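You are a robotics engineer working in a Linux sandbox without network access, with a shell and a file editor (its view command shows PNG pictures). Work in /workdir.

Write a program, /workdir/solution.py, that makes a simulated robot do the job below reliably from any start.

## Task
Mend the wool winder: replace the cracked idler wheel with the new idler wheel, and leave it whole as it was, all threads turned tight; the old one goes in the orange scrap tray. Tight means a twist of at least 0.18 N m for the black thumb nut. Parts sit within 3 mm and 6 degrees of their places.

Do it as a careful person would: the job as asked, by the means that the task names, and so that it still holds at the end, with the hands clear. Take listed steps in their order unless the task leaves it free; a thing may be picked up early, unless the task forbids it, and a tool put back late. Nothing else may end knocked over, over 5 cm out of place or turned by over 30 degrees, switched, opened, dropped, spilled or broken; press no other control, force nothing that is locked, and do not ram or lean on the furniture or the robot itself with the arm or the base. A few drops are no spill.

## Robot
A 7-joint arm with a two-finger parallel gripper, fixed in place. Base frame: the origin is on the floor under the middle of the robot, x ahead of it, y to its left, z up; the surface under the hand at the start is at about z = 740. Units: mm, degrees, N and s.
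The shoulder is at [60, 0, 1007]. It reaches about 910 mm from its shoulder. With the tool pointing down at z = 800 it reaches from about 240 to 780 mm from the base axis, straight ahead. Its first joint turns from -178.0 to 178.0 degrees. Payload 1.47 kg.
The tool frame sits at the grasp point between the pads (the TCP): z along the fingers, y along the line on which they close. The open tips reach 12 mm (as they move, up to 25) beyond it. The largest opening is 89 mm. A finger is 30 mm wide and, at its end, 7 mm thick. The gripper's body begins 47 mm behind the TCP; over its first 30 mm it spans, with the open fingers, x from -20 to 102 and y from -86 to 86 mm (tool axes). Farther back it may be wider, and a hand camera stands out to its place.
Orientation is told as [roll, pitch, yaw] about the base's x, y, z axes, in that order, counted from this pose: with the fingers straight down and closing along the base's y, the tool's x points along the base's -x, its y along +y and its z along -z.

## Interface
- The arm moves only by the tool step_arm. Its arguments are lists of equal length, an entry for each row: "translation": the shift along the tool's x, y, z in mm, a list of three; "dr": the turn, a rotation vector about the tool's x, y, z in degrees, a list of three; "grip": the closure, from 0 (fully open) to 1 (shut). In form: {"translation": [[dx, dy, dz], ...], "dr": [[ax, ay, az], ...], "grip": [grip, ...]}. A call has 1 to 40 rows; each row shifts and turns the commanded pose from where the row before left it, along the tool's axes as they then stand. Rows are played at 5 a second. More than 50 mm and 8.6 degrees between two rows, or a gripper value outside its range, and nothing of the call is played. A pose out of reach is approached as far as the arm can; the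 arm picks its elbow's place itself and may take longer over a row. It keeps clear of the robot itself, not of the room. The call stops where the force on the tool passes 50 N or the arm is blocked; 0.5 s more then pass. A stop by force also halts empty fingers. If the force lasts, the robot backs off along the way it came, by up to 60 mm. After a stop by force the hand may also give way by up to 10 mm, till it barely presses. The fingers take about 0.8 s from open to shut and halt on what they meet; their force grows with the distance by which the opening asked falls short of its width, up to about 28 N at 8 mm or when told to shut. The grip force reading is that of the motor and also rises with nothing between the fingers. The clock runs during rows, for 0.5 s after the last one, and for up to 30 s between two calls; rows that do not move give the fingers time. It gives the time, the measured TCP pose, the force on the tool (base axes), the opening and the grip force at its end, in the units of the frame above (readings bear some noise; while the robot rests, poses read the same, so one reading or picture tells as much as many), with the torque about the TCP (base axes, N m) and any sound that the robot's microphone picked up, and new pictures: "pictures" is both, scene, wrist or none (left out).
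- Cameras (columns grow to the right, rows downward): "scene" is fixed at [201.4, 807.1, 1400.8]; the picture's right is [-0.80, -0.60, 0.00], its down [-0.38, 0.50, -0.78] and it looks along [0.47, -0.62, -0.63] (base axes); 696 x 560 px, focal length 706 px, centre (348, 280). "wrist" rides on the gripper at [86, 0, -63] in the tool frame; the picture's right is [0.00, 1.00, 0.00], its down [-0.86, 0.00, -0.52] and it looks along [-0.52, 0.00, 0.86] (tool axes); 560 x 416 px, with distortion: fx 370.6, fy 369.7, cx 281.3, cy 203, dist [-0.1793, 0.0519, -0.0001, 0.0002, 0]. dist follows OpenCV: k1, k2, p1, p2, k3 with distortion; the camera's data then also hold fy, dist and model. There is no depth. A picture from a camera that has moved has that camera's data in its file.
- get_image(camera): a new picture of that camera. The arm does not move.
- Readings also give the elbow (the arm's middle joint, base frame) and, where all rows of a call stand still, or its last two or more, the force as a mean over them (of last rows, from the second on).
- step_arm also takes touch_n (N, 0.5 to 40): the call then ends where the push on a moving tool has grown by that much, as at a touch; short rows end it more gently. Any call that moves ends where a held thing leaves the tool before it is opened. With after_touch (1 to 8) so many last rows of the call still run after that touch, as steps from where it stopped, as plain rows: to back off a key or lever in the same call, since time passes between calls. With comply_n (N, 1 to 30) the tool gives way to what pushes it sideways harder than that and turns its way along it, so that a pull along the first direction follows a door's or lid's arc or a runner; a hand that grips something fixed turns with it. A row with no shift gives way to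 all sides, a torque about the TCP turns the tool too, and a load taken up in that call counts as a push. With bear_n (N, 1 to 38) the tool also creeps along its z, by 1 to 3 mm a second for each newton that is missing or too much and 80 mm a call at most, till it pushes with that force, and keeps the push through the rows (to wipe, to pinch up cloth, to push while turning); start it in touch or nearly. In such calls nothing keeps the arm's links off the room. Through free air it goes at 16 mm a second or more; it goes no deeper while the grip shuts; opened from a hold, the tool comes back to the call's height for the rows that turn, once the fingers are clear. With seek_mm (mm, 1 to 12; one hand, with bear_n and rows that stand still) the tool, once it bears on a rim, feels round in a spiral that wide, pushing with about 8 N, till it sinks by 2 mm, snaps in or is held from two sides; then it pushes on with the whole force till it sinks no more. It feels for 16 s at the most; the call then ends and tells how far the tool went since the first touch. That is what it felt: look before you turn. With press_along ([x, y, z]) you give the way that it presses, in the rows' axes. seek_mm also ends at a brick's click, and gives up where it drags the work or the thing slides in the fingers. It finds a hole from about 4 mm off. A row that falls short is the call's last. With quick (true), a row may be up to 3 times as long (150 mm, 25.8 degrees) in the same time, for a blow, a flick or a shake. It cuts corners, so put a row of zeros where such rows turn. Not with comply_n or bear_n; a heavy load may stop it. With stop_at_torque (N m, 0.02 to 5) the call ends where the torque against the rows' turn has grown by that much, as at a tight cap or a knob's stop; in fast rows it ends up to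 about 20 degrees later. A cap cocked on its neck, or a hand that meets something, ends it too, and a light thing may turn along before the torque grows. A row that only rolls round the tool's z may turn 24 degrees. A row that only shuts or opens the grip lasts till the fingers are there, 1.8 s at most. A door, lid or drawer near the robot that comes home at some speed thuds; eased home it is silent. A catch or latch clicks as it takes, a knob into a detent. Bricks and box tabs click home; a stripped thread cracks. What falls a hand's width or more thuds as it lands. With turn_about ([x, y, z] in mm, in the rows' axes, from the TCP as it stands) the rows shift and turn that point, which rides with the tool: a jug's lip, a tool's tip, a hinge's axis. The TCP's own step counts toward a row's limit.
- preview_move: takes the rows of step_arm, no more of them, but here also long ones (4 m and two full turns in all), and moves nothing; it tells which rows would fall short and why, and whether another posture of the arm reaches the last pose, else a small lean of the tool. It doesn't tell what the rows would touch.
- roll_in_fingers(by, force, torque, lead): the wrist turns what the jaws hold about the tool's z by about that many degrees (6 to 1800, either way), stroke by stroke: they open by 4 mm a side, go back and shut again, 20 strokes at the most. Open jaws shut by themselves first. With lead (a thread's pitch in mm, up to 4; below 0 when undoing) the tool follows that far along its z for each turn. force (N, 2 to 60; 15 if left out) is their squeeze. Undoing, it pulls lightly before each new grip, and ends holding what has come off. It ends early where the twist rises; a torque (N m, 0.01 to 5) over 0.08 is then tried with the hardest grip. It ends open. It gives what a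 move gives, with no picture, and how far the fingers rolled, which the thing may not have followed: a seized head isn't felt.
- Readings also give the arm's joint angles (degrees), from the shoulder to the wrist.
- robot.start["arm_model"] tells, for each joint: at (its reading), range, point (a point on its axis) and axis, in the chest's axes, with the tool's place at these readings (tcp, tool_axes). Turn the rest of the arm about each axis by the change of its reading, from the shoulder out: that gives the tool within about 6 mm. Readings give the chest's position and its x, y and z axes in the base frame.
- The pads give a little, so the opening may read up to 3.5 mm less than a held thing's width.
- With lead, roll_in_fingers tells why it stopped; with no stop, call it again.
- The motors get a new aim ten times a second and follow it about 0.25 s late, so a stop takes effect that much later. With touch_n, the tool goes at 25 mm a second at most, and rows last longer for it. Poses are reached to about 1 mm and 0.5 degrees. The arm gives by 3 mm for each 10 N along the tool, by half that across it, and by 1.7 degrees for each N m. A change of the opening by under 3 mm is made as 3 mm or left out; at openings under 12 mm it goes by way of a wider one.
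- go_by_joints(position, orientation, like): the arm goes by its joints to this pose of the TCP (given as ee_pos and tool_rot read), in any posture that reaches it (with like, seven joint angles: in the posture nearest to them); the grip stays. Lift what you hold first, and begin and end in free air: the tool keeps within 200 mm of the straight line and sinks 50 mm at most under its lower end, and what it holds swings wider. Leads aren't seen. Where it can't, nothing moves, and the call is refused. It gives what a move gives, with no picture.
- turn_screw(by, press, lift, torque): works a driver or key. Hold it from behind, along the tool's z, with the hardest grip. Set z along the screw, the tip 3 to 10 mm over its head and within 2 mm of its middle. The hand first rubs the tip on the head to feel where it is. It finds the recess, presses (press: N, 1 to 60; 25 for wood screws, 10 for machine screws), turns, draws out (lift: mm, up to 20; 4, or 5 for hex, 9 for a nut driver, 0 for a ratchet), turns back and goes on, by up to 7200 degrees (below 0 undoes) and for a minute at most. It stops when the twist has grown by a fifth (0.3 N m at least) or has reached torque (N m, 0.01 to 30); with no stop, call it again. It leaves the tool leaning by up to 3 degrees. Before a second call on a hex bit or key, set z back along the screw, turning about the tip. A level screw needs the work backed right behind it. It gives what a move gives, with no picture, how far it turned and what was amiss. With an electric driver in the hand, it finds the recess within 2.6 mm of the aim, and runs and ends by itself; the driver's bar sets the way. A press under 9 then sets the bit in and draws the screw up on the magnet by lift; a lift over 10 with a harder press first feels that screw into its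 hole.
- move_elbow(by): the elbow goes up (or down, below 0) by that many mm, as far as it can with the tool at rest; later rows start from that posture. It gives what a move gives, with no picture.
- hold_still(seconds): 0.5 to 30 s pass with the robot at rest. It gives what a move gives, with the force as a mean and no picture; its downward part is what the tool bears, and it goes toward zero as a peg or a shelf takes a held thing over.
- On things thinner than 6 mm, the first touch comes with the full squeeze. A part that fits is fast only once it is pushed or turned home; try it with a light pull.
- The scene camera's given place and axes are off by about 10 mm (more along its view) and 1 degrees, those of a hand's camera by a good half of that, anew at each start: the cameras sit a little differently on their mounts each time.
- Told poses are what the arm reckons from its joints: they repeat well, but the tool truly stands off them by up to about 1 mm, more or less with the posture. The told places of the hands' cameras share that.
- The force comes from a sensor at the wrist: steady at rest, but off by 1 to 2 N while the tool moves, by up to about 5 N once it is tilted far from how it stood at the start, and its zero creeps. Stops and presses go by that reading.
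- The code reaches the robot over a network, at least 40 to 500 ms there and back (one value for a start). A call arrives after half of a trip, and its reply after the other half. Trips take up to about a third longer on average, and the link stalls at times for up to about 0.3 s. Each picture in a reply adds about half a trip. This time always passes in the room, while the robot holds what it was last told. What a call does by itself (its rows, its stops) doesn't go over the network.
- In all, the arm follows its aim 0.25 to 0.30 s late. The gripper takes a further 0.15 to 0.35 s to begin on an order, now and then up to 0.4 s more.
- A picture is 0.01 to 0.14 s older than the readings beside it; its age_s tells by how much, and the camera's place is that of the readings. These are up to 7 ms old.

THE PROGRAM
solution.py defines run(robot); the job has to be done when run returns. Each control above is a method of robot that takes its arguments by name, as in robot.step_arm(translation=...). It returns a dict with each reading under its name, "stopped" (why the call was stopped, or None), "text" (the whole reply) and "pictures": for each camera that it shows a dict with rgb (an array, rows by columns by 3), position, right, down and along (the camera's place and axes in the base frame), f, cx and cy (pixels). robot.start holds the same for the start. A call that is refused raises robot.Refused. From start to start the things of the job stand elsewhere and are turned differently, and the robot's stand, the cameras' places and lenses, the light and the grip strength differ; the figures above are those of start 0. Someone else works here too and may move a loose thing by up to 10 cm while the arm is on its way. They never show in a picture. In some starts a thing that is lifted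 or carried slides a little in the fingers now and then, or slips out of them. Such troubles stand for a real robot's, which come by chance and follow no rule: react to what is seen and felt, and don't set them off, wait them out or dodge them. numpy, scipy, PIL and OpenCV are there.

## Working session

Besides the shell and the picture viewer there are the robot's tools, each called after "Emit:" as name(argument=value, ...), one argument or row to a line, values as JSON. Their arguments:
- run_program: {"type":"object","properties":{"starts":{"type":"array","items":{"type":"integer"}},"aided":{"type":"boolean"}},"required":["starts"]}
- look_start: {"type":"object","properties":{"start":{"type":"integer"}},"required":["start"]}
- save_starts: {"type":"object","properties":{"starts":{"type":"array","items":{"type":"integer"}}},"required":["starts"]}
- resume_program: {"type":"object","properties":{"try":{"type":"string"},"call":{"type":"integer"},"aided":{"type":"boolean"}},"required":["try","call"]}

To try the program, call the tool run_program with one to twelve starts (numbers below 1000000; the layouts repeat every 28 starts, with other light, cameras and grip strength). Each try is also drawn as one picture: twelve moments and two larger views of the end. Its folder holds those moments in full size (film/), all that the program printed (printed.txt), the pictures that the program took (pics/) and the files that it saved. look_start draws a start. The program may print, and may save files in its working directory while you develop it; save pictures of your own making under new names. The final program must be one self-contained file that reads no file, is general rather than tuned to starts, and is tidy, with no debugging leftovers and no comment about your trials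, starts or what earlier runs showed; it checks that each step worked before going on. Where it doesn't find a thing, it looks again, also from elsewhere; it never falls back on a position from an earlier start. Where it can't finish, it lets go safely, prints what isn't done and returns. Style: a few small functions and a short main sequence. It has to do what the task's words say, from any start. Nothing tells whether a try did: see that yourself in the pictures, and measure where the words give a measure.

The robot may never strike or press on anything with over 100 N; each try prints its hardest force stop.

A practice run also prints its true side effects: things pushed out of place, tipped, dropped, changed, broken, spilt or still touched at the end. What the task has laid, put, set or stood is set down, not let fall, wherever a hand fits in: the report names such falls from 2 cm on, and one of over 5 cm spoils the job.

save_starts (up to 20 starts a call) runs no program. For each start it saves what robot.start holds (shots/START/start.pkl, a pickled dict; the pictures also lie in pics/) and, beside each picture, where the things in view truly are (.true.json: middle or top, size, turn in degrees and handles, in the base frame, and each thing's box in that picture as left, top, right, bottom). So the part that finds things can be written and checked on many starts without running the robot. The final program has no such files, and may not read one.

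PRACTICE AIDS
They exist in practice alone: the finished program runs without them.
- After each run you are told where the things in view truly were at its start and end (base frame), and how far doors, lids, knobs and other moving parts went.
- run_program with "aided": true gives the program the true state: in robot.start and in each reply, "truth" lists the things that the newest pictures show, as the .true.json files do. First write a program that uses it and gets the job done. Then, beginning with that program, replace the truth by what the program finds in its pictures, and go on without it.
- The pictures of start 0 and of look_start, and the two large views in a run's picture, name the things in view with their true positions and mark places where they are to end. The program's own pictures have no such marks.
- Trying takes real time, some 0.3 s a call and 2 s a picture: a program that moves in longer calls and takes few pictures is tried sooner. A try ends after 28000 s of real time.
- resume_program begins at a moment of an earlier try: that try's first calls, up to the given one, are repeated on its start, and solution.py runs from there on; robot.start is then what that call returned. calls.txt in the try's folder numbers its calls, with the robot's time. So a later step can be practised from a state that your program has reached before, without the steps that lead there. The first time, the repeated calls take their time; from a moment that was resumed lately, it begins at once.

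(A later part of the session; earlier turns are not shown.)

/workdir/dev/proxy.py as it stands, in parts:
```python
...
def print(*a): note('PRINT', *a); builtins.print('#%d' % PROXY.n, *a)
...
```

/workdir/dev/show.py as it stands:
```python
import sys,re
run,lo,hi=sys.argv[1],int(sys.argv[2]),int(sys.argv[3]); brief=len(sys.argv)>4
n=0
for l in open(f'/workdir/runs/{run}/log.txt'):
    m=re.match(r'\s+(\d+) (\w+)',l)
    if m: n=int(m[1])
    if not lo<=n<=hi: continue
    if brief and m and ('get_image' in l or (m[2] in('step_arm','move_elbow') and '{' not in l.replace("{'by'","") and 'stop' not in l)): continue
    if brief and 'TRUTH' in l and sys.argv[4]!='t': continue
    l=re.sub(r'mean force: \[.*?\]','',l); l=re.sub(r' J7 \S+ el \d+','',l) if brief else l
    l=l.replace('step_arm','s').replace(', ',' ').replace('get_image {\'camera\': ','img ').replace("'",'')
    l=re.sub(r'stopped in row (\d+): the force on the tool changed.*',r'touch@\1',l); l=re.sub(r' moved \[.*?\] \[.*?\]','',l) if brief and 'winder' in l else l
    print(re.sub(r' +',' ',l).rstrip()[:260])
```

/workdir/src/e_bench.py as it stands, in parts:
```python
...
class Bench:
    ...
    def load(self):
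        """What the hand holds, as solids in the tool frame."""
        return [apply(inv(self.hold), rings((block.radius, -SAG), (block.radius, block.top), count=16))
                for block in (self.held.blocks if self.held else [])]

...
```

Emit:
run_program(
  starts=[40,41,42,43,44,45,46,47,48,49,50,51],
  aided=true,
)

```text
start 40: the program ran to its end; ended at 755 s after 216 calls; force stops 0; side effects: none; picture: runs/012_start40/film.png
truly, at the start (base frame, mm): wool winder base middle [668.0, 172.0, 791.0], turned -99.0 degrees; crank wheel middle [679.0, 246.0, 784.0], turned -99.0 degrees; cone spindle middle [660.0, 125.0, 795.0], turned -99.0 degrees; new idler wheel middle [702.0, 459.0, 751.0], turned -65.0 degrees; wheel guard middle [668.0, 172.0, 782.0], turned -99.0 degrees; blue winding cone middle [660.0, 125.0, 850.0], turned -99.0 degrees; black thumb nut middle [668.0, 172.0, 793.0], turned -99.0 degrees; cracked idler wheel middle [668.0, 172.0, 770.0], turned -99.0 degrees; orange scrap tray inside top [647.0, -70.0, 744.0], turned -95.0 degrees; white spares dish middle [702.0, 459.0, 744.0], turned -65.0 degrees
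truly, at the end (base frame, mm): wool winder base middle [668.0, 173.0, 791.0], turned -99.0 degrees; crank wheel middle [679.0, 246.0, 784.0], turned -99.0 degrees; cone spindle middle [660.0, 125.0, 795.0], turned -99.0 degrees; new idler wheel middle [668.0, 173.0, 770.0], turned -59.0 degrees; wheel guard middle [669.0, 173.0, 782.0], turned -99.0 degrees; blue winding cone middle [660.0, 125.0, 850.0], turned -98.0 degrees; black thumb nut middle [668.0, 173.0, 793.0], turned -106.0 degrees; cracked idler wheel middle [645.0, -69.0, 751.0], turned 175.0 degrees; orange scrap tray inside top [647.0, -70.0, 744.0], turned -95.0 degrees; orange scrap tray middle [647.0, -70.0, 755.0], turned -95.0 degrees; winder leaflet middle [923.0, 265.0, 873.0], turned -91.0 degrees
#217 real 1025.2433052062988 cpu 21.688144023

start 41: the program ran to its end; ended at 780 s after 216 calls; force stops 0; side effects: none; picture: runs/012_start41/film.png
truly, at the start (base frame, mm): wool winder base middle [658.0, 287.0, 791.0], turned -91.0 degrees; crank wheel middle [659.0, 361.0, 784.0], turned -91.0 degrees; cone spindle middle [656.0, 238.0, 795.0], turned -91.0 degrees; new idler wheel middle [614.0, 574.0, 751.0], turned -72.0 degrees; wheel guard middle [658.0, 287.0, 782.0], turned -91.0 degrees; blue winding cone middle [656.0, 238.0, 850.0], turned -91.0 degrees; black thumb nut middle [658.0, 287.0, 793.0], turned -91.0 degrees; cracked idler wheel middle [658.0, 287.0, 770.0], turned -91.0 degrees; orange scrap tray inside top [610.0, 9.0, 744.0], turned -112.0 degrees; orange scrap tray middle [610.0, 9.0, 755.0], turned -112.0 degrees
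truly, at the end (base frame, mm): wool winder base middle [657.0, 287.0, 791.0], turned -91.0 degrees; crank wheel middle [659.0, 361.0, 784.0], turned -91.0 degrees; cone spindle middle [656.0, 238.0, 795.0], turned -91.0 degrees; new idler wheel middle [657.0, 287.0, 770.0], turned -43.0 degrees; wheel guard middle [658.0, 287.0, 782.0], turned -120.0 degrees; blue winding cone middle [657.0, 239.0, 850.0], turned -91.0 degrees; black thumb nut middle [657.0, 287.0, 793.0], turned -99.0 degrees; cracked idler wheel middle [611.0, 8.0, 751.0], turned 158.0 degrees; orange scrap tray inside top [610.0, 9.0, 744.0], turned -112.0 degrees; winder leaflet middle [855.0, 287.0, 873.0], turned -86.0 degrees; orange scrap tray middle [610.0, 9.0, 755.0], turned -112.0 degrees
#217 real 1025.1891577243805 cpu 21.591286942

start 42: the program ran to its end; ended at 809 s after 227 calls; force stops 0; side effects: none; picture: runs/012_start42/film.png
truly, at the start (base frame, mm): wool winder base middle [608.0, 290.0, 791.0], turned 142.0 degrees; crank wheel middle [667.0, 245.0, 784.0], turned 142.0 degrees; cone spindle middle [570.0, 320.0, 795.0], turned 142.0 degrees; new idler wheel middle [817.0, 158.0, 751.0], turned 105.0 degrees; wheel guard middle [608.0, 290.0, 782.0], turned 142.0 degrees; blue winding cone middle [570.0, 320.0, 850.0], turned 142.0 degrees; black thumb nut middle [608.0, 290.0, 793.0], turned 142.0 degrees; cracked idler wheel middle [608.0, 290.0, 770.0], turned 142.0 degrees; orange scrap tray inside top [417.0, 562.0, 744.0], turned 133.0 degrees; winder leaflet middle [471.0, 152.0, 873.0], turned 136.0 degrees
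truly, at the end (base frame, mm): wool winder base middle [608.0, 290.0, 791.0], turned 142.0 degrees; crank wheel middle [667.0, 245.0, 784.0], turned 142.0 degrees; cone spindle middle [570.0, 320.0, 795.0], turned 142.0 degrees; new idler wheel middle [608.0, 290.0, 770.0], turned 81.0 degrees; wheel guard middle [609.0, 291.0, 782.0], turned 142.0 degrees; blue winding cone middle [570.0, 321.0, 850.0], turned 127.0 degrees; black thumb nut middle [608.0, 290.0, 793.0], turned -2.0 degrees; cracked idler wheel middle [416.0, 563.0, 751.0], turned -138.0 degrees; orange scrap tray inside top [417.0, 562.0, 744.0], turned 133.0 degrees; winder leaflet middle [471.0, 152.0, 873.0], turned 136.0 degrees; orange scrap tray middle [417.0, 562.0, 755.0], turned 133.0 degrees; white spares dish middle [817.0, 159.0, 744.0], turned 105.0 degrees
#228 real 1061.5300257205963 cpu 24.25426766

start 43: the program ran to its end; ended at 796 s after 220 calls; force stops 0; side effects: none; picture: runs/012_start43/film.png
truly, at the start (base frame, mm): wool winder base middle [507.0, 395.0, 791.0], turned 155.0 degrees; crank wheel middle [575.0, 364.0, 784.0], turned 155.0 degrees; cone spindle middle [463.0, 416.0, 795.0], turned 155.0 degrees; new idler wheel middle [777.0, 208.0, 751.0], turned 115.0 degrees; wheel guard middle [507.0, 395.0, 782.0], turned 155.0 degrees; blue winding cone middle [463.0, 416.0, 850.0], turned 155.0 degrees; black thumb nut middle [507.0, 395.0, 793.0], turned 155.0 degrees; cracked idler wheel middle [507.0, 395.0, 770.0], turned 155.0 degrees; orange scrap tray inside top [348.0, 572.0, 744.0], turned 120.0 degrees; winder leaflet middle [378.0, 217.0, 873.0], turned 136.0 degrees; orange scrap tray middle [348.0, 572.0, 755.0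], turned 120.0 degrees
truly, at the end (base frame, mm): wool winder base middle [507.0, 395.0, 791.0], turned 155.0 degrees; crank wheel middle [575.0, 364.0, 784.0], turned 155.0 degrees; cone spindle middle [463.0, 416.0, 795.0], turned 155.0 degrees; new idler wheel middle [507.0, 395.0, 770.0], turned 106.0 degrees; wheel guard middle [507.0, 395.0, 782.0], turned 161.0 degrees; blue winding cone middle [463.0, 415.0, 850.0], turned 155.0 degrees; black thumb nut middle [507.0, 395.0, 793.0], turned 143.0 degrees; cracked idler wheel middle [345.0, 573.0, 751.0], turned -150.0 degrees; orange scrap tray inside top [348.0, 572.0, 744.0], turned 120.0 degrees; winder leaflet middle [378.0, 217.0, 873.0], turned 136.0 degrees; orange scrap tray middle [348.0, 572.0, 755.0], turned 120.0 degrees
#221 real 1001.1060268878937 cpu 21.286650349

start 44: the program ran to its end; ended at 790 s after 233 calls; force stops 0; side effects: none; picture: runs/012_start44/film.png
truly, at the start (base frame, mm): wool winder base middle [690.0, 281.0, 791.0], turned -99.0 degrees; crank wheel middle [702.0, 354.0, 784.0], turned -99.0 degrees; cone spindle middle [682.0, 233.0, 795.0], turned -99.0 degrees; new idler wheel middle [570.0, 606.0, 751.0], turned -98.0 degrees; wheel guard middle [690.0, 281.0, 782.0], turned -99.0 degrees; blue winding cone middle [682.0, 233.0, 850.0], turned -99.0 degrees; black thumb nut middle [690.0, 281.0, 793.0], turned -99.0 degrees; cracked idler wheel middle [690.0, 281.0, 770.0], turned -99.0 degrees; orange scrap tray inside top [618.0, 6.0, 744.0], turned -83.0 degrees; white spares dish middle [570.0, 606.0, 744.0], turned -98.0 degrees
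truly, at the end (base frame, mm): wool winder base middle [690.0, 281.0, 791.0], turned -99.0 degrees; crank wheel middle [701.0, 354.0, 784.0], turned -99.0 degrees; cone spindle middle [682.0, 233.0, 795.0], turned -99.0 degrees; new idler wheel middle [690.0, 281.0, 770.0], turned -61.0 degrees; wheel guard middle [689.0, 280.0, 782.0], turned -100.0 degrees; blue winding cone middle [682.0, 233.0, 850.0], turned -100.0 degrees; black thumb nut middle [690.0, 281.0, 793.0], turned -123.0 degrees; cracked idler wheel middle [617.0, 5.0, 751.0], turned -173.0 degrees; orange scrap tray inside top [618.0, 6.0, 744.0], turned -83.0 degrees; winder leaflet middle [880.0, 310.0, 873.0], turned -90.0 degrees; orange scrap tray middle [618.0, 6.0, 755.0], turned -83.0 degrees
#234 real 1027.760190486908 cpu 23.433971186

start 45: the program ran to its end; ended at 846 s after 242 calls; force stops 0; side effects: none; picture: runs/012_start45/film.png
truly, at the start (base frame, mm): wool winder base middle [670.0, 280.0, 791.0], turned -73.0 degrees; crank wheel middle [648.0, 352.0, 784.0], turned -73.0 degrees; cone spindle middle [685.0, 234.0, 795.0], turned -73.0 degrees; new idler wheel middle [649.0, 546.0, 751.0], turned -79.0 degrees; wheel guard middle [670.0, 280.0, 782.0], turned -73.0 degrees; blue winding cone middle [685.0, 234.0, 850.0], turned -73.0 degrees; black thumb nut middle [670.0, 280.0, 793.0], turned -73.0 degrees; cracked idler wheel middle [670.0, 280.0, 770.0], turned -73.0 degrees; orange scrap tray inside top [625.0, -29.0, 744.0], turned -82.0 degrees
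truly, at the end (base frame, mm): wool winder base middle [670.0, 280.0, 791.0], turned -73.0 degrees; crank wheel middle [648.0, 352.0, 784.0], turned -73.0 degrees; cone spindle middle [684.0, 234.0, 795.0], turned -72.0 degrees; new idler wheel middle [670.0, 281.0, 770.0], turned -32.0 degrees; wheel guard middle [669.0, 281.0, 782.0], turned -70.0 degrees; blue winding cone middle [685.0, 234.0, 850.0], turned -58.0 degrees; black thumb nut middle [670.0, 280.0, 793.0], turned -80.0 degrees; cracked idler wheel middle [623.0, -28.0, 751.0], turned -173.0 degrees; orange scrap tray inside top [625.0, -29.0, 744.0], turned -82.0 degrees; winder leaflet middle [880.0, 260.0, 873.0], turned -90.0 degrees; orange scrap tray middle [625.0, -29.0, 755.0], turned -82.0 degrees
#243 real 1091.610834121704 cpu 27.184609174

start 46: the program ran to its end; ended at 447 s after 118 calls; force stops 0; side effects: none; picture: runs/012_start46/film.png
truly, at the start (base frame, mm): wool winder base middle [440.0, -492.0, 791.0], turned 59.0 degrees; crank wheel middle [401.0, -556.0, 784.0], turned 59.0 degrees; cone spindle middle [465.0, -451.0, 795.0], turned 59.0 degrees; new idler wheel middle [256.0, -659.0, 751.0], turned 40.0 degrees; wheel guard middle [440.0, -492.0, 782.0], turned 59.0 degrees; blue winding cone middle [465.0, -451.0, 850.0], turned 59.0 degrees; black thumb nut middle [440.0, -492.0, 793.0], turned 59.0 degrees; cracked idler wheel middle [440.0, -492.0, 770.0], turned 59.0 degrees; orange scrap tray inside top [659.0, -263.0, 744.0], turned 69.0 degrees; winder leaflet middle [284.0, -307.0, 873.0], turned 45.0 degrees; orange scrap tray middle [659.0, -263.0, 755.0], turned 69.0 degrees
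truly, at the end (base frame, mm): wool winder base middle [440.0, -492.0, 791.0], turned 59.0 degrees; crank wheel middle [401.0, -556.0, 784.0], turned 59.0 degrees; cone spindle middle [465.0, -451.0, 795.0], turned 59.0 degrees; new idler wheel middle [257.0, -657.0, 751.0], turned 40.0 degrees; wheel guard middle [617.0, -389.0, 744.0], turned 75.0 degrees; blue winding cone middle [137.0, -589.0, 784.0], turned 30.0 degrees; black thumb nut middle [577.0, -469.0, 746.0], turned 60.0 degrees; cracked idler wheel middle [659.0, -261.0, 751.0], turned 160.0 degrees; orange scrap tray inside top [659.0, -263.0, 744.0], turned 69.0 degrees; white spares dish middle [257.0, -660.0, 744.0], turned 40.0 degrees; winder leaflet middle [284.0, -307.0, 873.0], turned 45.0 degrees
#105 new idler wheel: there is no free spot for it
#106 new idler wheel: there is no free spot for it
#107 new idler wheel: there is no free spot for it
#108 new idler wheel: there is no free spot for it
#109 new idler wheel: there is no free spot for it
#110 new idler wheel: there is no free spot for it
#111 new idler wheel: there is no free spot for it
#119 Not done: put on the new idler wheel
#119 Not done: put on the wheel guard
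#119 Not done: put on the black thumb nut
#119 Not done: put on the blue winding cone
#119 real 633.6275758743286 cpu 15.019407387

start 47: the program ran to its end; ended at 360 s after 82 calls; force stops 0; side effects: none; picture: runs/012_start47/film.png
truly, at the start (base frame, mm): wool winder base middle [573.0, 328.0, 791.0], turned 120.0 degrees; crank wheel middle [610.0, 264.0, 784.0], turned 120.0 degrees; cone spindle middle [549.0, 370.0, 795.0], turned 120.0 degrees; new idler wheel middle [856.0, 240.0, 751.0], turned 117.0 degrees; wheel guard middle [573.0, 328.0, 782.0], turned 120.0 degrees; blue winding cone middle [549.0, 370.0, 850.0], turned 120.0 degrees; black thumb nut middle [573.0, 328.0, 793.0], turned 120.0 degrees; cracked idler wheel middle [573.0, 328.0, 770.0], turned 120.0 degrees; orange scrap tray inside top [415.0, 514.0, 744.0], turned 134.0 degrees; winder leaflet middle [427.0, 173.0, 873.0], turned 136.0 degrees
truly, at the end (base frame, mm): wool winder base middle [573.0, 328.0, 791.0], turned 120.0 degrees; crank wheel middle [610.0, 264.0, 784.0], turned 120.0 degrees; cone spindle middle [549.0, 370.0, 795.0], turned 120.0 degrees; new idler wheel middle [856.0, 240.0, 751.0], turned 117.0 degrees; wheel guard middle [573.0, 328.0, 782.0], turned 120.0 degrees; blue winding cone middle [733.0, 172.0, 784.0], turned 90.0 degrees; black thumb nut middle [324.0, 449.0, 746.0], turned 112.0 degrees; cracked idler wheel middle [573.0, 328.0, 770.0], turned 120.0 degrees; orange scrap tray inside top [415.0, 514.0, 744.0], turned 134.0 degrees; orange scrap tray middle [415.0, 514.0, 755.0], turned 134.0 degrees; winder leaflet middle [425.0, 179.0, 873.0], turned 136.0 degrees
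#57 black thumb nut: stopped in row 4: the arm was blocked (forearm on something outside); the commanded pose is now the measured one
#60 black thumb nut: stopped in row 5: the arm was blocked (forearm on something outside); the commanded pose is now the measured one
#63 black thumb nut: stopped in row 5: the arm was blocked (forearm on something outside); the commanded pose is now the measured one
#66 black thumb nut: stopped in row 5: the arm was blocked (forearm on something outside); the commanded pose is now the measured one
#69 black thumb nut: stopped in row 5: the arm was blocked (forearm on something outside); the commanded pose is now the measured one
#72 black thumb nut: stopped in row 5: the arm was blocked (forearm on something outside); the commanded pose is now the measured one
#75 black thumb nut: stopped in row 5: the arm was blocked (forearm on something outside); the commanded pose is now the measured one
#83 Not done: take off the black thumb nut
#83 Not done: take off the wheel guard
#83 Not done: scrap the cracked idler wheel
#83 Not done: put on the new idler wheel
#83 Not done: put on the wheel guard
#83 Not done: put on the black thumb nut
#83 Not done: put on the blue winding cone
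#83 real 570.0112764835358 cpu 12.793404195

start 48: the program ran to its end; ended at 838 s after 219 calls; force stops 0; side effects: none; picture: runs/012_start48/film.png
truly, at the start (base frame, mm): wool winder base middle [589.0, 145.0, 791.0], turned 84.0 degrees; crank wheel middle [580.0, 71.0, 784.0], turned 84.0 degrees; cone spindle middle [594.0, 194.0, 795.0], turned 84.0 degrees; new idler wheel middle [678.0, -126.0, 751.0], turned 88.0 degrees; wheel guard middle [589.0, 145.0, 782.0], turned 84.0 degrees; blue winding cone middle [594.0, 194.0, 850.0], turned 84.0 degrees; black thumb nut middle [589.0, 145.0, 793.0], turned 84.0 degrees; cracked idler wheel middle [589.0, 145.0, 770.0], turned 84.0 degrees; orange scrap tray inside top [617.0, 394.0, 744.0], turned 94.0 degrees; winder leaflet middle [406.0, 117.0, 873.0], turned 90.0 degrees
truly, at the end (base frame, mm): wool winder base middle [588.0, 145.0, 791.0], turned 84.0 degrees; crank wheel middle [580.0, 71.0, 784.0], turned 84.0 degrees; cone spindle middle [594.0, 193.0, 795.0], turned 84.0 degrees; new idler wheel middle [588.0, 145.0, 770.0], turned 37.0 degrees; wheel guard middle [589.0, 145.0, 782.0], turned 84.0 degrees; blue winding cone middle [594.0, 193.0, 850.0], turned 69.0 degrees; black thumb nut middle [588.0, 145.0, 793.0], turned 138.0 degrees; cracked idler wheel middle [616.0, 395.0, 751.0], turned -175.0 degrees; orange scrap tray inside top [617.0, 394.0, 744.0], turned 94.0 degrees; winder leaflet middle [406.0, 117.0, 873.0], turned 90.0 degrees; orange scrap tray middle [617.0, 394.0, 755.0], turned 94.0 degrees
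#220 real 1046.933483839035 cpu 22.766756146

start 49: the program ran to its end; ended at 815 s after 223 calls; force stops 0; side effects: none; picture: runs/012_start49/film.png
truly, at the start (base frame, mm): wool winder base middle [636.0, 328.0, 791.0], turned -95.0 degrees; crank wheel middle [642.0, 403.0, 784.0], turned -95.0 degrees; cone spindle middle [632.0, 280.0, 795.0], turned -95.0 degrees; new idler wheel middle [602.0, 567.0, 751.0], turned -120.0 degrees; wheel guard middle [636.0, 328.0, 782.0], turned -95.0 degrees; blue winding cone middle [632.0, 280.0, 850.0], turned -95.0 degrees; black thumb nut middle [636.0, 328.0, 793.0], turned -95.0 degrees; cracked idler wheel middle [636.0, 328.0, 770.0], turned -95.0 degrees; orange scrap tray inside top [606.0, 7.0, 744.0], turned -110.0 degrees; orange scrap tray middle [606.0, 7.0, 755.0], turned -110.0 degrees
truly, at the end (base frame, mm): wool winder base middle [636.0, 328.0, 791.0], turned -95.0 degrees; crank wheel middle [642.0, 402.0, 784.0], turned -95.0 degrees; cone spindle middle [632.0, 280.0, 795.0], turned -96.0 degrees; new idler wheel middle [636.0, 328.0, 770.0], turned -50.0 degrees; wheel guard middle [635.0, 329.0, 782.0], turned -89.0 degrees; blue winding cone middle [632.0, 281.0, 850.0], turned -96.0 degrees; black thumb nut middle [636.0, 328.0, 793.0], turned -122.0 degrees; cracked idler wheel middle [606.0, 5.0, 751.0], turned 161.0 degrees; orange scrap tray inside top [606.0, 7.0, 744.0], turned -110.0 degrees; winder leaflet middle [862.0, 323.0, 873.0], turned -97.0 degrees; orange scrap tray middle [606.0, 7.0, 755.0], turned -110.0 degrees; white spares dish middle [602.0, 568.0, 744.0], turned -120.0 degrees
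#224 real 1049.3084585666656 cpu 21.256515588

start 50: the program ran to its end; ended at 818 s after 240 calls; force stops 0; side effects: none; picture: runs/012_start50/film.png
truly, at the start (base frame, mm): wool winder base middle [600.0, 122.0, 791.0], turned 92.0 degrees; crank wheel middle [603.0, 47.0, 784.0], turned 92.0 degrees; cone spindle middle [598.0, 170.0, 795.0], turned 92.0 degrees; new idler wheel middle [639.0, -191.0, 751.0], turned 62.0 degrees; wheel guard middle [600.0, 122.0, 782.0], turned 92.0 degrees; blue winding cone middle [598.0, 170.0, 850.0], turned 92.0 degrees; black thumb nut middle [600.0, 122.0, 793.0], turned 92.0 degrees; cracked idler wheel middle [600.0, 122.0, 770.0], turned 92.0 degrees; orange scrap tray inside top [597.0, 399.0, 744.0], turned 104.0 degrees; winder leaflet middle [416.0, 70.0, 873.0], turned 90.0 degrees; white spares dish middle [639.0, -191.0, 744.0], turned 62.0 degrees
truly, at the end (base frame, mm): wool winder base middle [600.0, 122.0, 791.0], turned 92.0 degrees; crank wheel middle [603.0, 47.0, 784.0], turned 92.0 degrees; cone spindle middle [598.0, 170.0, 795.0], turned 92.0 degrees; new idler wheel middle [600.0, 122.0, 770.0], turned -40.0 degrees; wheel guard middle [601.0, 122.0, 782.0], turned 92.0 degrees; blue winding cone middle [599.0, 170.0, 850.0], turned 18.0 degrees; black thumb nut middle [600.0, 122.0, 793.0], turned 116.0 degrees; cracked idler wheel middle [594.0, 400.0, 751.0], turned -167.0 degrees; orange scrap tray inside top [597.0, 399.0, 744.0], turned 104.0 degrees; winder leaflet middle [416.0, 70.0, 873.0], turned 90.0 degrees; orange scrap tray middle [597.0, 399.0, 755.0], turned 104.0 degrees
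#241 real 1066.5126090049744 cpu 23.235131119

start 51: the program ran to its end; ended at 822 s after 225 calls; force stops 0; side effects: none; picture: runs/012_start51/film.png
truly, at the start (base frame, mm): wool winder base middle [625.0, 21.0, 791.0], turned 104.0 degrees; crank wheel middle [643.0, -51.0, 784.0], turned 104.0 degrees; cone spindle middle [614.0, 68.0, 795.0], turned 104.0 degrees; new idler wheel middle [749.0, -212.0, 751.0], turned 124.0 degrees; wheel guard middle [625.0, 21.0, 782.0], turned 104.0 degrees; blue winding cone middle [614.0, 68.0, 850.0], turned 104.0 degrees; black thumb nut middle [625.0, 21.0, 793.0], turned 104.0 degrees; cracked idler wheel middle [625.0, 21.0, 770.0], turned 104.0 degrees; orange scrap tray inside top [653.0, 282.0, 744.0], turned 83.0 degrees; winder leaflet middle [420.0, -10.0, 873.0], turned 90.0 degrees
truly, at the end (base frame, mm): wool winder base middle [625.0, 21.0, 791.0], turned 104.0 degrees; crank wheel middle [643.0, -51.0, 784.0], turned 104.0 degrees; cone spindle middle [614.0, 68.0, 795.0], turned 107.0 degrees; new idler wheel middle [625.0, 20.0, 770.0], turned 63.0 degrees; wheel guard middle [625.0, 22.0, 782.0], turned 107.0 degrees; blue winding cone middle [614.0, 69.0, 850.0], turned 103.0 degrees; black thumb nut middle [625.0, 21.0, 793.0], turned -20.0 degrees; cracked idler wheel middle [652.0, 283.0, 751.0], turned 173.0 degrees; orange scrap tray inside top [653.0, 282.0, 744.0], turned 83.0 degrees; winder leaflet middle [420.0, -10.0, 873.0], turned 90.0 degrees; orange scrap tray middle [653.0, 282.0, 755.0], turned 83.0 degrees; white spares dish middle [750.0, -211.0, 744.0], turned 124.0 degrees
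#226 real 1110.5914578437805 cpu 21.101775571
```

```bash
cd /workdir; python3 dev/show.py 012_start47 0 60 | grep -v TRUTH | cut -c1-210 | tail -75 | grep -v "fit \|search" ; python3 dev/show.py 012_start47 0 20 | grep "SPOT"
```

```text
 10 s 7 t 26.4 p [583.1 311.6 930.4] r [0.2 0.2 70.4] F [0.2 -0.2 0.2] Tz 0.01 o 88.7 J7 162.7 el 1196
 11 img wrist}
 12 s 15 t 30.3 p [583.3 311.5 930.3] r [0.2 -0.1 153.6] F [0.0 -0.1 -0.1] Tz 0.0 o 88.7 J7 84.4 el 1169
 13 s 4 t 31.7 p [583.3 311.9 930.1] r [0.1 -0.1 170.1] F [0.0 -0.2 -0.2] Tz 0.0 o 88.7 J7 68.7 el 1164
 14 img wrist}
 15 s 11 t 34.8 p [583.5 311.1 929.9] r [0.2 0.1 120.1] F [0.1 0.0 -0.1] Tz 0.0 o 88.7 J7 116.1 el 1180
 16 img wrist}
 SPOT orange scrap tray True like 0.86 err [-0.1 4.2 -1.9] z 0.0 tilt 0.0/None
 SPOT spares dish True like 0.96 err [ 2.8 -6. -90.7] z 0.0 tilt 0.0/0
 SPOT new idler wheel True like 0.83 err [-1.1 -3.8 -0. ] z 0.0 tilt 0.0/0
STEP take_off blue winding cone
 17 s 1 t 39.9 p [583.5 311.1 929.8] r [0.2 0.1 120.2] F [0.0 -0.1 0.0] Tz 0.0 o 54.1 J7 116.0 el 1180
 18 s 2 t 40.9 p [583.5 311.1 929.8] r [0.2 0.1 120.2] F [0.0 -0.2 0.0] Tz 0.0 o 54.1 J7 116.0 el 1180
 19 s 5 t 42.5 p [594.2 290.0 865.4] r [-0.1 -0.2 119.3] F [0.1 -0.2 0.1] Tz 0.0 o 54.1 J7 117.0 el 1162
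 20 img wrist}
 SPOT wool winder True like 0.55 err [-0.6 1.8 -0.6] z 0.0 tilt 0.0/0
 21 move_elbow 0 {by: 65.76736128702623} t 44.1 p [594.8 290.1 865.5] r [0.0 -0.2 119.3] F [0.0 0.2 -0.1] Tz 0.0 o 54.1 J7 107.6 el 1203 out of reach approached as far as the arm can: row 1
 22 s 7 {touch_n: 8} t 49.5 p [548.4 372.5 929.3] r [0.0 0.1 119.4] F [0.0 -0.3 0.0] Tz 0.0 o 54.1 J7 121.5 el 1186
 23 img wrist}
 24 s 17 {touch_n: 5} t 53.8 p [548.3 372.2 866.9] r [0.0 0.1 119.4] F [-0.1 -0.1 0.0] Tz 0.0 o 54.1 J7 123.8 el 1169
 25 s 1 t 55.8 p [548.2 372.2 867.1] r [0.0 0.1 119.4] F [-0.2 -0.1 0.3] Tz 0.01 o 35.2 J7 123.8 el 1169
 26 s 2 t 56.8 p [548.2 372.2 867.1] r [0.0 0.1 119.4] F [-0.1 -0.1 0.2] Tz 0.01 o 35.2 J7 123.8 el 1169
 27 s 9 t 59.2 p [547.9 371.8 903.5] r [0.0 0.1 119.4] F [0.1 -0.2 -0.3] Tz 0.0 o 35.2 J7 122.6 el 1180
 28 s 15 t 63.2 p [731.4 173.9 869.7] r [-0.4 0.0 90.2] F [0.0 -0.3 -0.2] Tz 0.01 o 35.2 J7 121.2 el 1110
 29 move_elbow 0 {by: 31.49862976663212} t 64.2 p [731.5 173.6 869.0] r [-0.2 0.1 90.1] F [0.1 0.0 -0.4] Tz 0.0 o 35.2 J7 119.2 el 1116 out of reach approached as far as the arm can: row 1
 30 s 3 t 65.5 p [731.3 173.7 826.6] r [0.2 0.0 90.1] F [0.1 -0.3 -0.2] Tz 0.0 o 35.2 J7 120.2 el 1103
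 31 s 23 {touch_n: 2.5} t 70.0 p [731.5 173.0 801.4] r [0.1 0.0 90.2] F [0.2 -0.5 0.7] Tz -0.01 o 35.2 J7 120.8 el 1094 touch@20
 32 s 1 t 71.3 p [731.4 173.1 801.3] r [0.1 0.0 90.2] F [0.1 -0.2 0.0] Tz 0.0 o 50.0 J7 120.8 el 1094
 33 s 2 t 72.3 p [731.5 173.0 801.4] r [0.1 0.0 90.2] F [0.1 -0.2 0.0] Tz 0.0 o 50.0 J7 120.8 el 1094
 34 s 5 t 73.9 p [730.9 173.5 862.8] r [0.1 0.0 90.2] F [0.1 -0.5 -0.1] Tz 0.0 o 50.0 J7 119.6 el 1113
STEP take_off black thumb nut
 35 s 1 t 75.0 p [730.9 173.4 862.8] r [0.1 0.0 90.2] F [0.0 -0.5 -0.2] Tz 0.0 o 45.2 J7 119.6 el 1113
 36 s 2 t 76.0 p [730.9 173.4 862.8] r [0.1 0.0 90.1] F [0.0 -0.5 -0.1] Tz 0.0 o 45.2 J7 119.6 el 1113
 37 move_elbow 0 {by: 24.89504029663385} t 77.0 p [730.9 173.4 862.8] r [0.1 0.0 90.2] F [-0.1 -0.6 -0.1] Tz 0.0 o 45.2 J7 119.6 el 1113 out of reach approached as far as the arm can: row 1
 38 s 9 t 79.4 p [595.2 291.0 865.5] r [-0.1 -0.1 119.1] F [0.3 -0.5 -0.1] Tz 0.0 o 45.2 J7 113.7 el 1181
 39 img wrist}
 SPOT wool winder True like 0.67 err [-0.5 1.9 -0.7] z 0.0 tilt 0.0/0
 40 move_elbow 0 {by: 45.75860312093141} t 80.8 p [594.9 291.1 865.4] r [0.0 -0.1 119.1] F [0.1 -0.2 -0.2] Tz 0.0 o 45.2 J7 107.9 el 1203 out of reach approached as far as the arm can: row 1
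 41 s 5 {touch_n: 8} t 83.9 p [572.7 329.9 833.8] r [0.0 -0.1 119.1] F [0.0 -0.3 -0.1] Tz 0.0 o 45.2 J7 116.2 el 1182
 42 img wrist}
 43 s 7 {touch_n: 5} t 86.2 p [572.8 329.5 812.3] r [0.1 0.0 119.6] F [-0.2 -0.1 -0.1] Tz 0.0 o 45.2 J7 119.5 el 1160
 44 s 1 t 88.1 p [571.8 329.0 812.9] r [0.3 0.0 119.6] F [-2.7 -1.7 1.4] Tz 0.01 o 26.9 J7 119.5 el 1160
 45 s 2 t 89.2 p [571.8 329.0 812.9] r [0.3 0.0 119.6] F [-2.8 -1.8 1.4] Tz 0.01 o 26.9 J7 119.5 el 1160
 46 roll_in_fingers 0 {by: -720 lead: -1 force: 40} t 143.5 p [571.9 329.0 815.1] r [0.0 0.4 -60.1] F [-0.1 -0.1 0.2] Tz -0.01 o 40.8 J7 -53.9 el 1107 ;the forearm leant on something up to 8 N;fingers rolled: -
 47 roll_in_fingers 0 {by: -720 lead: -1 force: 40} t 208.7 p [572.0 329.2 817.3] r [-0.3 1.1 -60.2] F [-0.1 -0.2 0.2] Tz -0.02 o 40.8 J7 -54.4 el 1108 ;fingers rolled: -720.0;strokes: 6
 48 roll_in_fingers 0 {by: -720 lead: -1 force: 40} t 273.0 p [572.2 329.2 819.6] r [-1.2 1.7 -59.9] F [-0.2 -0.3 -0.1] Tz 0.0 o 40.8 J7 -55.6 el 1107 ;fingers rolled: -720.0;strokes: 6
 49 roll_in_fingers 0 {by: -720 lead: -1 force: 40} t 293.0 p [572.7 328.5 826.4] r [2.1 1.1 40.2] F [0.0 -0.1 -0.2] Tz 0.0 o 26.9 J7 -154.0 el 1083 fingers rolled: -280.0;strokes: 3;stopped: it has come off it
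 50 s 1 t 293.8 p [572.6 328.5 826.3] r [2.1 1.1 40.2] F [-0.1 -0.2 -0.4] Tz 0.0 o 26.9 J7 -154.0 el 1083
 51 s 2 t 294.9 p [572.6 328.5 826.4] r [2.1 1.1 40.2] F [0.0 -0.3 -0.4] Tz -0.01 o 26.9 J7 -154.0 el 1083
 52 s 4 t 296.3 p [572.3 329.2 840.3] r [2.1 1.1 40.2] F [0.1 -0.5 -0.4] Tz -0.01 o 26.9 J7 -154.2 el 1089
 53 move_elbow 0 {by: 127.48498972001653} t 298.0 p [572.3 328.3 839.7] r [2.1 1.1 40.1] F [-0.3 -0.5 -0.1] Tz 0.0 o 26.9 J7 -166.2 el 1178 out of reach approached as far as the arm can: row 1
 54 s 15 t 301.8 p [310.8 453.0 857.8] r [0.0 0.1 30.4] F [0.1 -0.2 0.0] Tz 0.0 o 26.9 J7 -111.4 el 1165
 55 move_elbow 0 {by: 107.90613420544537} t 302.8 p [310.9 453.0 858.2] r [0.0 0.1 30.4] F [0.0 -0.3 0.0] Tz 0.0 o 26.9 J7 -111.5 el 1165 out of reach approached as far as the arm can: row 1
 56 s 4 t 304.8 p [315.4 453.7 824.8] r [-0.2 -1.4 29.8] F [0.0 -0.3 -0.2] Tz 0.0 o 26.9 J7 -105.9 el 1113 the forearm leant on something up to 40 N;hardest press of base trunk or arm so far: 35 N;stops so far:
PRINT black thumb nut: stopped in row 4: the arm was blocked (forearm on something outside); the commanded pose is now the measured one
 57 s 13 t 308.1 p [315.4 453.4 879.9] r [-0.2 -1.4 29.7] F [0.1 -0.3 -0.1] Tz 0.0 o 26.9 J7 -107.7 el 1134 hardest press of base trunk or arm so far: 35 N;stops so far: 1
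 58 move_elbow 0 {by: 144.00223492590248} t 309.4 p [315.6 453.7 879.9] r [-0.2 -1.4 29.8] F [0.0 -0.2 -0.1] Tz 0.0 o 26.9 J7 -114.3 el 1197 out of reach approached as far as the arm can: row 1;hardest press of
 59 s 5 t 311.6 p [316.1 452.3 826.3] r [-0.7 -1.5 29.7] F [-0.1 -0.3 -0.3] Tz 0.0 o 26.9 J7 -105.6 el 1111 out of reach approached as far as the arm can: row 4 (row 4: joint 1 at its end (1 is at the shoulder)
PRINT black thumb nut: stopped in row 5: the arm was blocked (forearm on something outside); the commanded pose is now the measured one
 60 s 13 t 314.9 p [316.0 451.9 881.5] r [-0.7 -1.6 29.6] F [0.2 -0.4 -0.3] Tz 0.0 o 26.9 J7 -107.3 el 1133 hardest press of base trunk or arm so far: 56 N;stops so far: 2
 SPOT leaflet True like 0.64 err [-0.3 -1.6 -0.1] z 0.0 tilt 0.0/0
 SPOT orange scrap tray True like 0.86 err [-0.1 4.2 -1.9] z 0.0 tilt 0.0/None
 SPOT spares dish True like 0.96 err [ 2.8 -6. -90.7] z 0.0 tilt 0.0/0
 SPOT new idler wheel True like 0.83 err [-1.1 -3.8 -0. ] z 0.0 tilt 0.0/0
 SPOT wool winder True like 0.55 err [-0.6 1.8 -0.6] z 0.0 tilt 0.0/0
```

View /workdir/runs/012_start47/film.png

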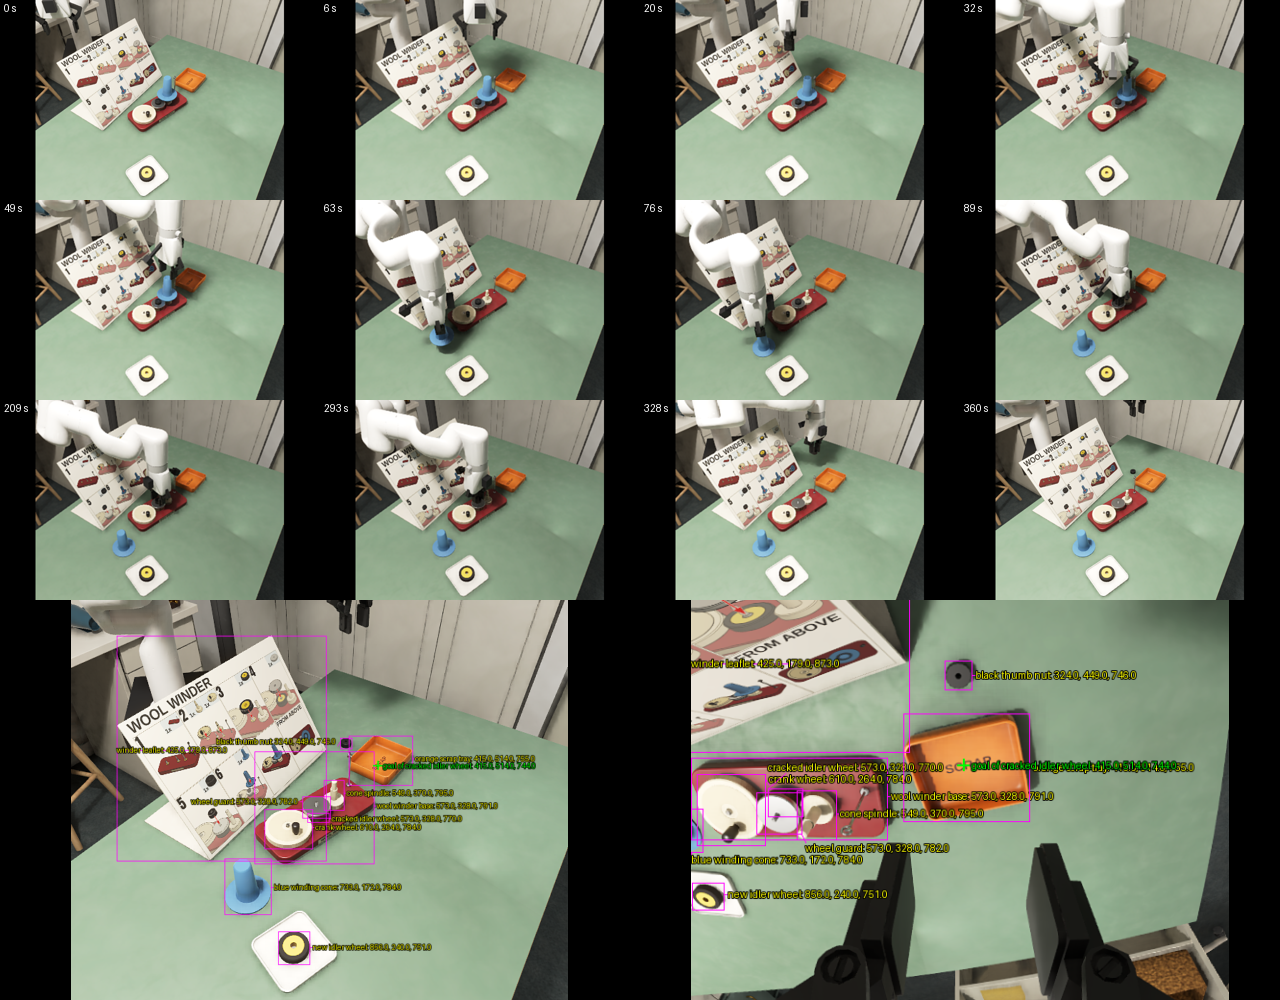

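```bash
cd /workdir && grep -c "leant" runs/012_*/log.txt; grep -h -o "the [a-z ]* leant on[^;]*" runs/012_*/log.txt | sort | uniq -c; python3 - <<'E'
import pickle,numpy as np
np.set_printoptions(precision=2,suppress=True,linewidth=200)
log=pickle.load(open('runs/012_start47/log.pkl','rb'))
m=log[0][-1]['arm_model']; print(type(m)); print(m)
for n,e in enumerate(log[:62]):
    r=e[-1]
    if 'ee_pos' in r and n in (0,2,4,6,8,10,13,15,19,21,22,24,28,29,31,38,40,43,46,49,53,54,55,56,58,59): print(n,e[0][:6],r['ee_pos'],r['tool_rot'][2],r['joint angles'],r['elbow'])
print(log[21][-1]['text']); print(log[59][-1]['text'][:900])
E
```

```text
runs/012_start40/log.txt:0
runs/012_start41/log.txt:0
runs/012_start42/log.txt:0
runs/012_start43/log.txt:0
runs/012_start44/log.txt:0
runs/012_start45/log.txt:0
runs/012_start46/log.txt:0
runs/012_start47/log.txt:11
runs/012_start48/log.txt:0
runs/012_start49/log.txt:0
runs/012_start50/log.txt:0
runs/012_start51/log.txt:0
      1 the forearm leant on something, up to 12 N
      1 the forearm leant on something, up to 19 N
      1 the forearm leant on something, up to 20 N
      1 the forearm leant on something, up to 26 N
      1 the forearm leant on something, up to 29 N
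      1 the forearm leant on something, up to 40 N
      1 the forearm leant on something, up to 46 N
      1 the forearm leant on something, up to 56 N
      2 the forearm leant on something, up to 62 N
      1 the forearm leant on something, up to 8 N
<class 'dict'>
{'at': [76.98, -47.96, -50.56, 121.41, -34.94, 92.89, -144.7], 'range': [[-175.0, 175.0], [-116.0, 118.0], [-175.0, 175.0], [-3.0, 181.0], [-175.0, 175.0], [-95.0, 178.0], [-175.0, 175.0]], 'point': [[60.0, 0.0, 0.0], [60.0, 0.0, 0.0], [11.0, -212.0, 196.2], [55.5, -199.4, 221.0], [356.5, -38.1, 302.7], [356.5, -38.1, 302.7], [418.4, 6.6, 205.9]], 'axis': [[0.0, 0.0, 1.0], [-0.9743, 0.2253, 0.0], [-0.1673, -0.7236, 0.6697], [-0.5024, 0.647, 0.5735], [0.8112, 0.5824, 0.0536], [-0.5833, 0.8123, 0.002], [0.0014, 0.0035, -1.0]], 'slides': [False, False, False, False, False, False, False], 'tcp': [418.6, 7.1, 56.1], 'tool_axes': [[-1.0, -0.0066, -0.0014], [-0.0066, 1.0, 0.0034], [0.0014, 0.0035, -1.0]]}
0 start [418.5, 6.8, 1063.1] 0.4 [77.0, -48.0, -50.6, 121.4, -34.9, 92.9, -144.7] [54.9, -199.0, 1228.1]
2 step_a [530.4, 343.6, 1064.7] -8.9 [175.5, -35.3, -115.7, 70.5, -31.4, 92.0, -117.5] [250.9, 32.1, 1233.0]
4 step_a [558.9, 349.0, 1067.5] -71.6 [175.1, -51.5, -95.5, 61.0, -52.9, 101.5, -49.5] [296.0, 32.1, 1185.2]
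6 step_a [563.4, 345.1, 1067.5] -84.3 [175.2, -56.0, -88.7, 59.6, -59.8, 105.3, -35.7] [306.0, 32.0, 1171.9]
8 step_a [554.4, 307.9, 1065.8] 77.1 [170.0, -37.0, -112.2, 70.2, -34.2, 93.1, 153.7] [258.0, 14.9, 1229.0]
10 step_a [583.1, 311.6, 930.4] 70.4 [169.3, -45.3, -117.7, 81.4, -40.1, 77.5, 162.7] [289.9, 4.0, 1196.0]
13 step_a [583.3, 311.9, 930.1] 170.1 [164.7, -55.2, -103.8, 80.3, -53.2, 84.6, 68.7] [312.0, -16.2, 1164.0]
15 step_a [583.5, 311.1, 929.9] 120.1 [166.5, -50.3, -110.3, 80.8, -47.0, 80.9, 116.1] [301.9, -7.1, 1180.0]
19 step_a [594.2, 290.0, 865.4] 119.3 [163.2, -54.0, -113.2, 86.6, -50.7, 73.3, 117.0] [313.0, -26.1, 1161.9]
21 move_e [594.8, 290.1, 865.5] 119.3 [174.3, -41.3, -134.3, 88.2, -31.5, 64.0, 107.6] [284.0, 14.9, 1203.1]
22 step_a [548.4, 372.5, 929.3] 119.4 [175.5, -48.1, -115.0, 79.8, -43.5, 79.0, 121.5] [295.9, 29.0, 1186.2]
24 step_a [548.3, 372.2, 866.9] 119.4 [175.1, -51.9, -117.6, 84.8, -47.2, 72.2, 123.8] [309.1, 25.0, 1168.9]
28 step_a [731.4, 173.9, 869.7] 90.2 [171.8, -63.6, -126.1, 51.4, -47.1, 81.9, 121.2] [338.9, 1.9, 1109.8]
29 move_e [731.5, 173.6, 869.0] 90.1 [174.2, -61.2, -133.6, 51.5, -40.3, 79.8, 119.2] [337.1, 10.1, 1116.0]
31 step_a [731.5, 173.0, 801.4] 90.2 [172.9, -65.7, -134.3, 55.5, -42.9, 73.1, 120.8] [345.1, 2.0, 1094.1]
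38 step_a [595.2, 291.0, 865.5] 119.1 [167.1, -48.5, -121.4, 87.0, -43.1, 69.1, 113.7] [301.0, -8.8, 1181.0]
40 move_e [594.9, 291.1, 865.4] 119.1 [174.6, -41.3, -134.6, 88.0, -31.4, 64.0, 107.9] [284.0, 17.0, 1202.9]
43 step_a [572.8, 329.5, 812.3] 119.6 [172.2, -53.0, -123.9, 88.7, -47.2, 64.5, 119.5] [315.0, 8.9, 1160.1]
46 roll_i [571.9, 329.0, 815.1] -60.1 [164.4, -67.3, -105.1, 87.5, -65.7, 76.8, -53.9] [339.0, -24.9, 1107.0]
49 roll_i [572.7, 328.5, 826.4] 40.2 [163.6, -73.6, -97.4, 84.7, -70.5, 84.5, -154.0] [346.0, -30.0, 1083.0]
53 move_e [572.3, 328.3, 839.7] 40.1 [174.3, -48.3, -127.7, 87.0, -38.2, 65.7, -166.2] [303.0, 18.0, 1178.2]
54 step_a [310.8, 453.0, 857.8] 30.4 [175.4, -56.2, -96.9, 110.3, -59.4, 73.4, -111.4] [309.9, 31.9, 1165.0]
55 move_e [310.9, 453.0, 858.2] 30.4 [175.4, -56.1, -96.9, 110.3, -59.3, 73.3, -111.5] [309.9, 31.9, 1165.0]
56 step_a [315.4, 453.7, 824.8] 29.8 [175.2, -68.2, -94.0, 111.0, -72.1, 78.7, -105.9] [337.0, 29.0, 1113.1]
58 move_e [315.6, 453.7, 879.9] 29.8 [175.3, -47.9, -99.0, 110.3, -52.6, 69.7, -114.3] [285.9, 33.1, 1196.9]
59 step_a [316.1, 452.3, 826.3] 29.7 [175.1, -68.6, -93.4, 111.0, -72.7, 79.8, -105.6] [336.9, 28.9, 1111.0]
t: 44.1
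ee_pos: [594.8, 290.1, 865.5]
tool_rot: [0.0, -0.2, 119.3]
ft_force: [0.0, 0.2, -0.1]
ft_torque: [-0.02, 0.0, 0.0]
opening: 54.1
gripper_force: 0.0
joint angles: [174.3, -41.3, -134.3, 88.2, -31.5, 64.0, 107.6]
elbow: [284.0, 14.9, 1203.1]
out of reach, approached as far as the arm can: row 1
chest position: [0.1, -0.2, 1006.9]
chest axes: [[1.0, 0.0, 0.0], [0.0, 1.0, 0.0], [0.0, 0.0, 1.0]]
t: 311.6
ee_pos: [316.1, 452.3, 826.3]
tool_rot: [-0.7, -1.5, 29.7]
ft_force: [-0.1, -0.3, -0.3]
ft_torque: [0.02, -0.02, 0.0]
opening: 26.9
gripper_force: 27.7
joint angles: [175.1, -68.6, -93.4, 111.0, -72.7, 79.8, -105.6]
elbow: [336.9, 28.9, 1111.0]
out of reach, approached as far as the arm can: row 4 (row 4: joint 1 at its end (1 is at the shoulder); short by 11.0 mm and 0.0 degrees)
joints allow a turn about the tool's z of: [280.0, -70.0]
the forearm leant on something, up to 62 N
chest position: [0.1, -0.2, 1006.9]
chest axes: [[1.0, 0.0, 0.0], [0.0, 1.0, 0.0], [0.0, 0.0, 1.0]]
hardest press of base, trunk or arm so far: 56 N
stops so far: 2
stopped in row 5: the arm was blocked (forearm on something outside); the commanded pose is now the measured one
```

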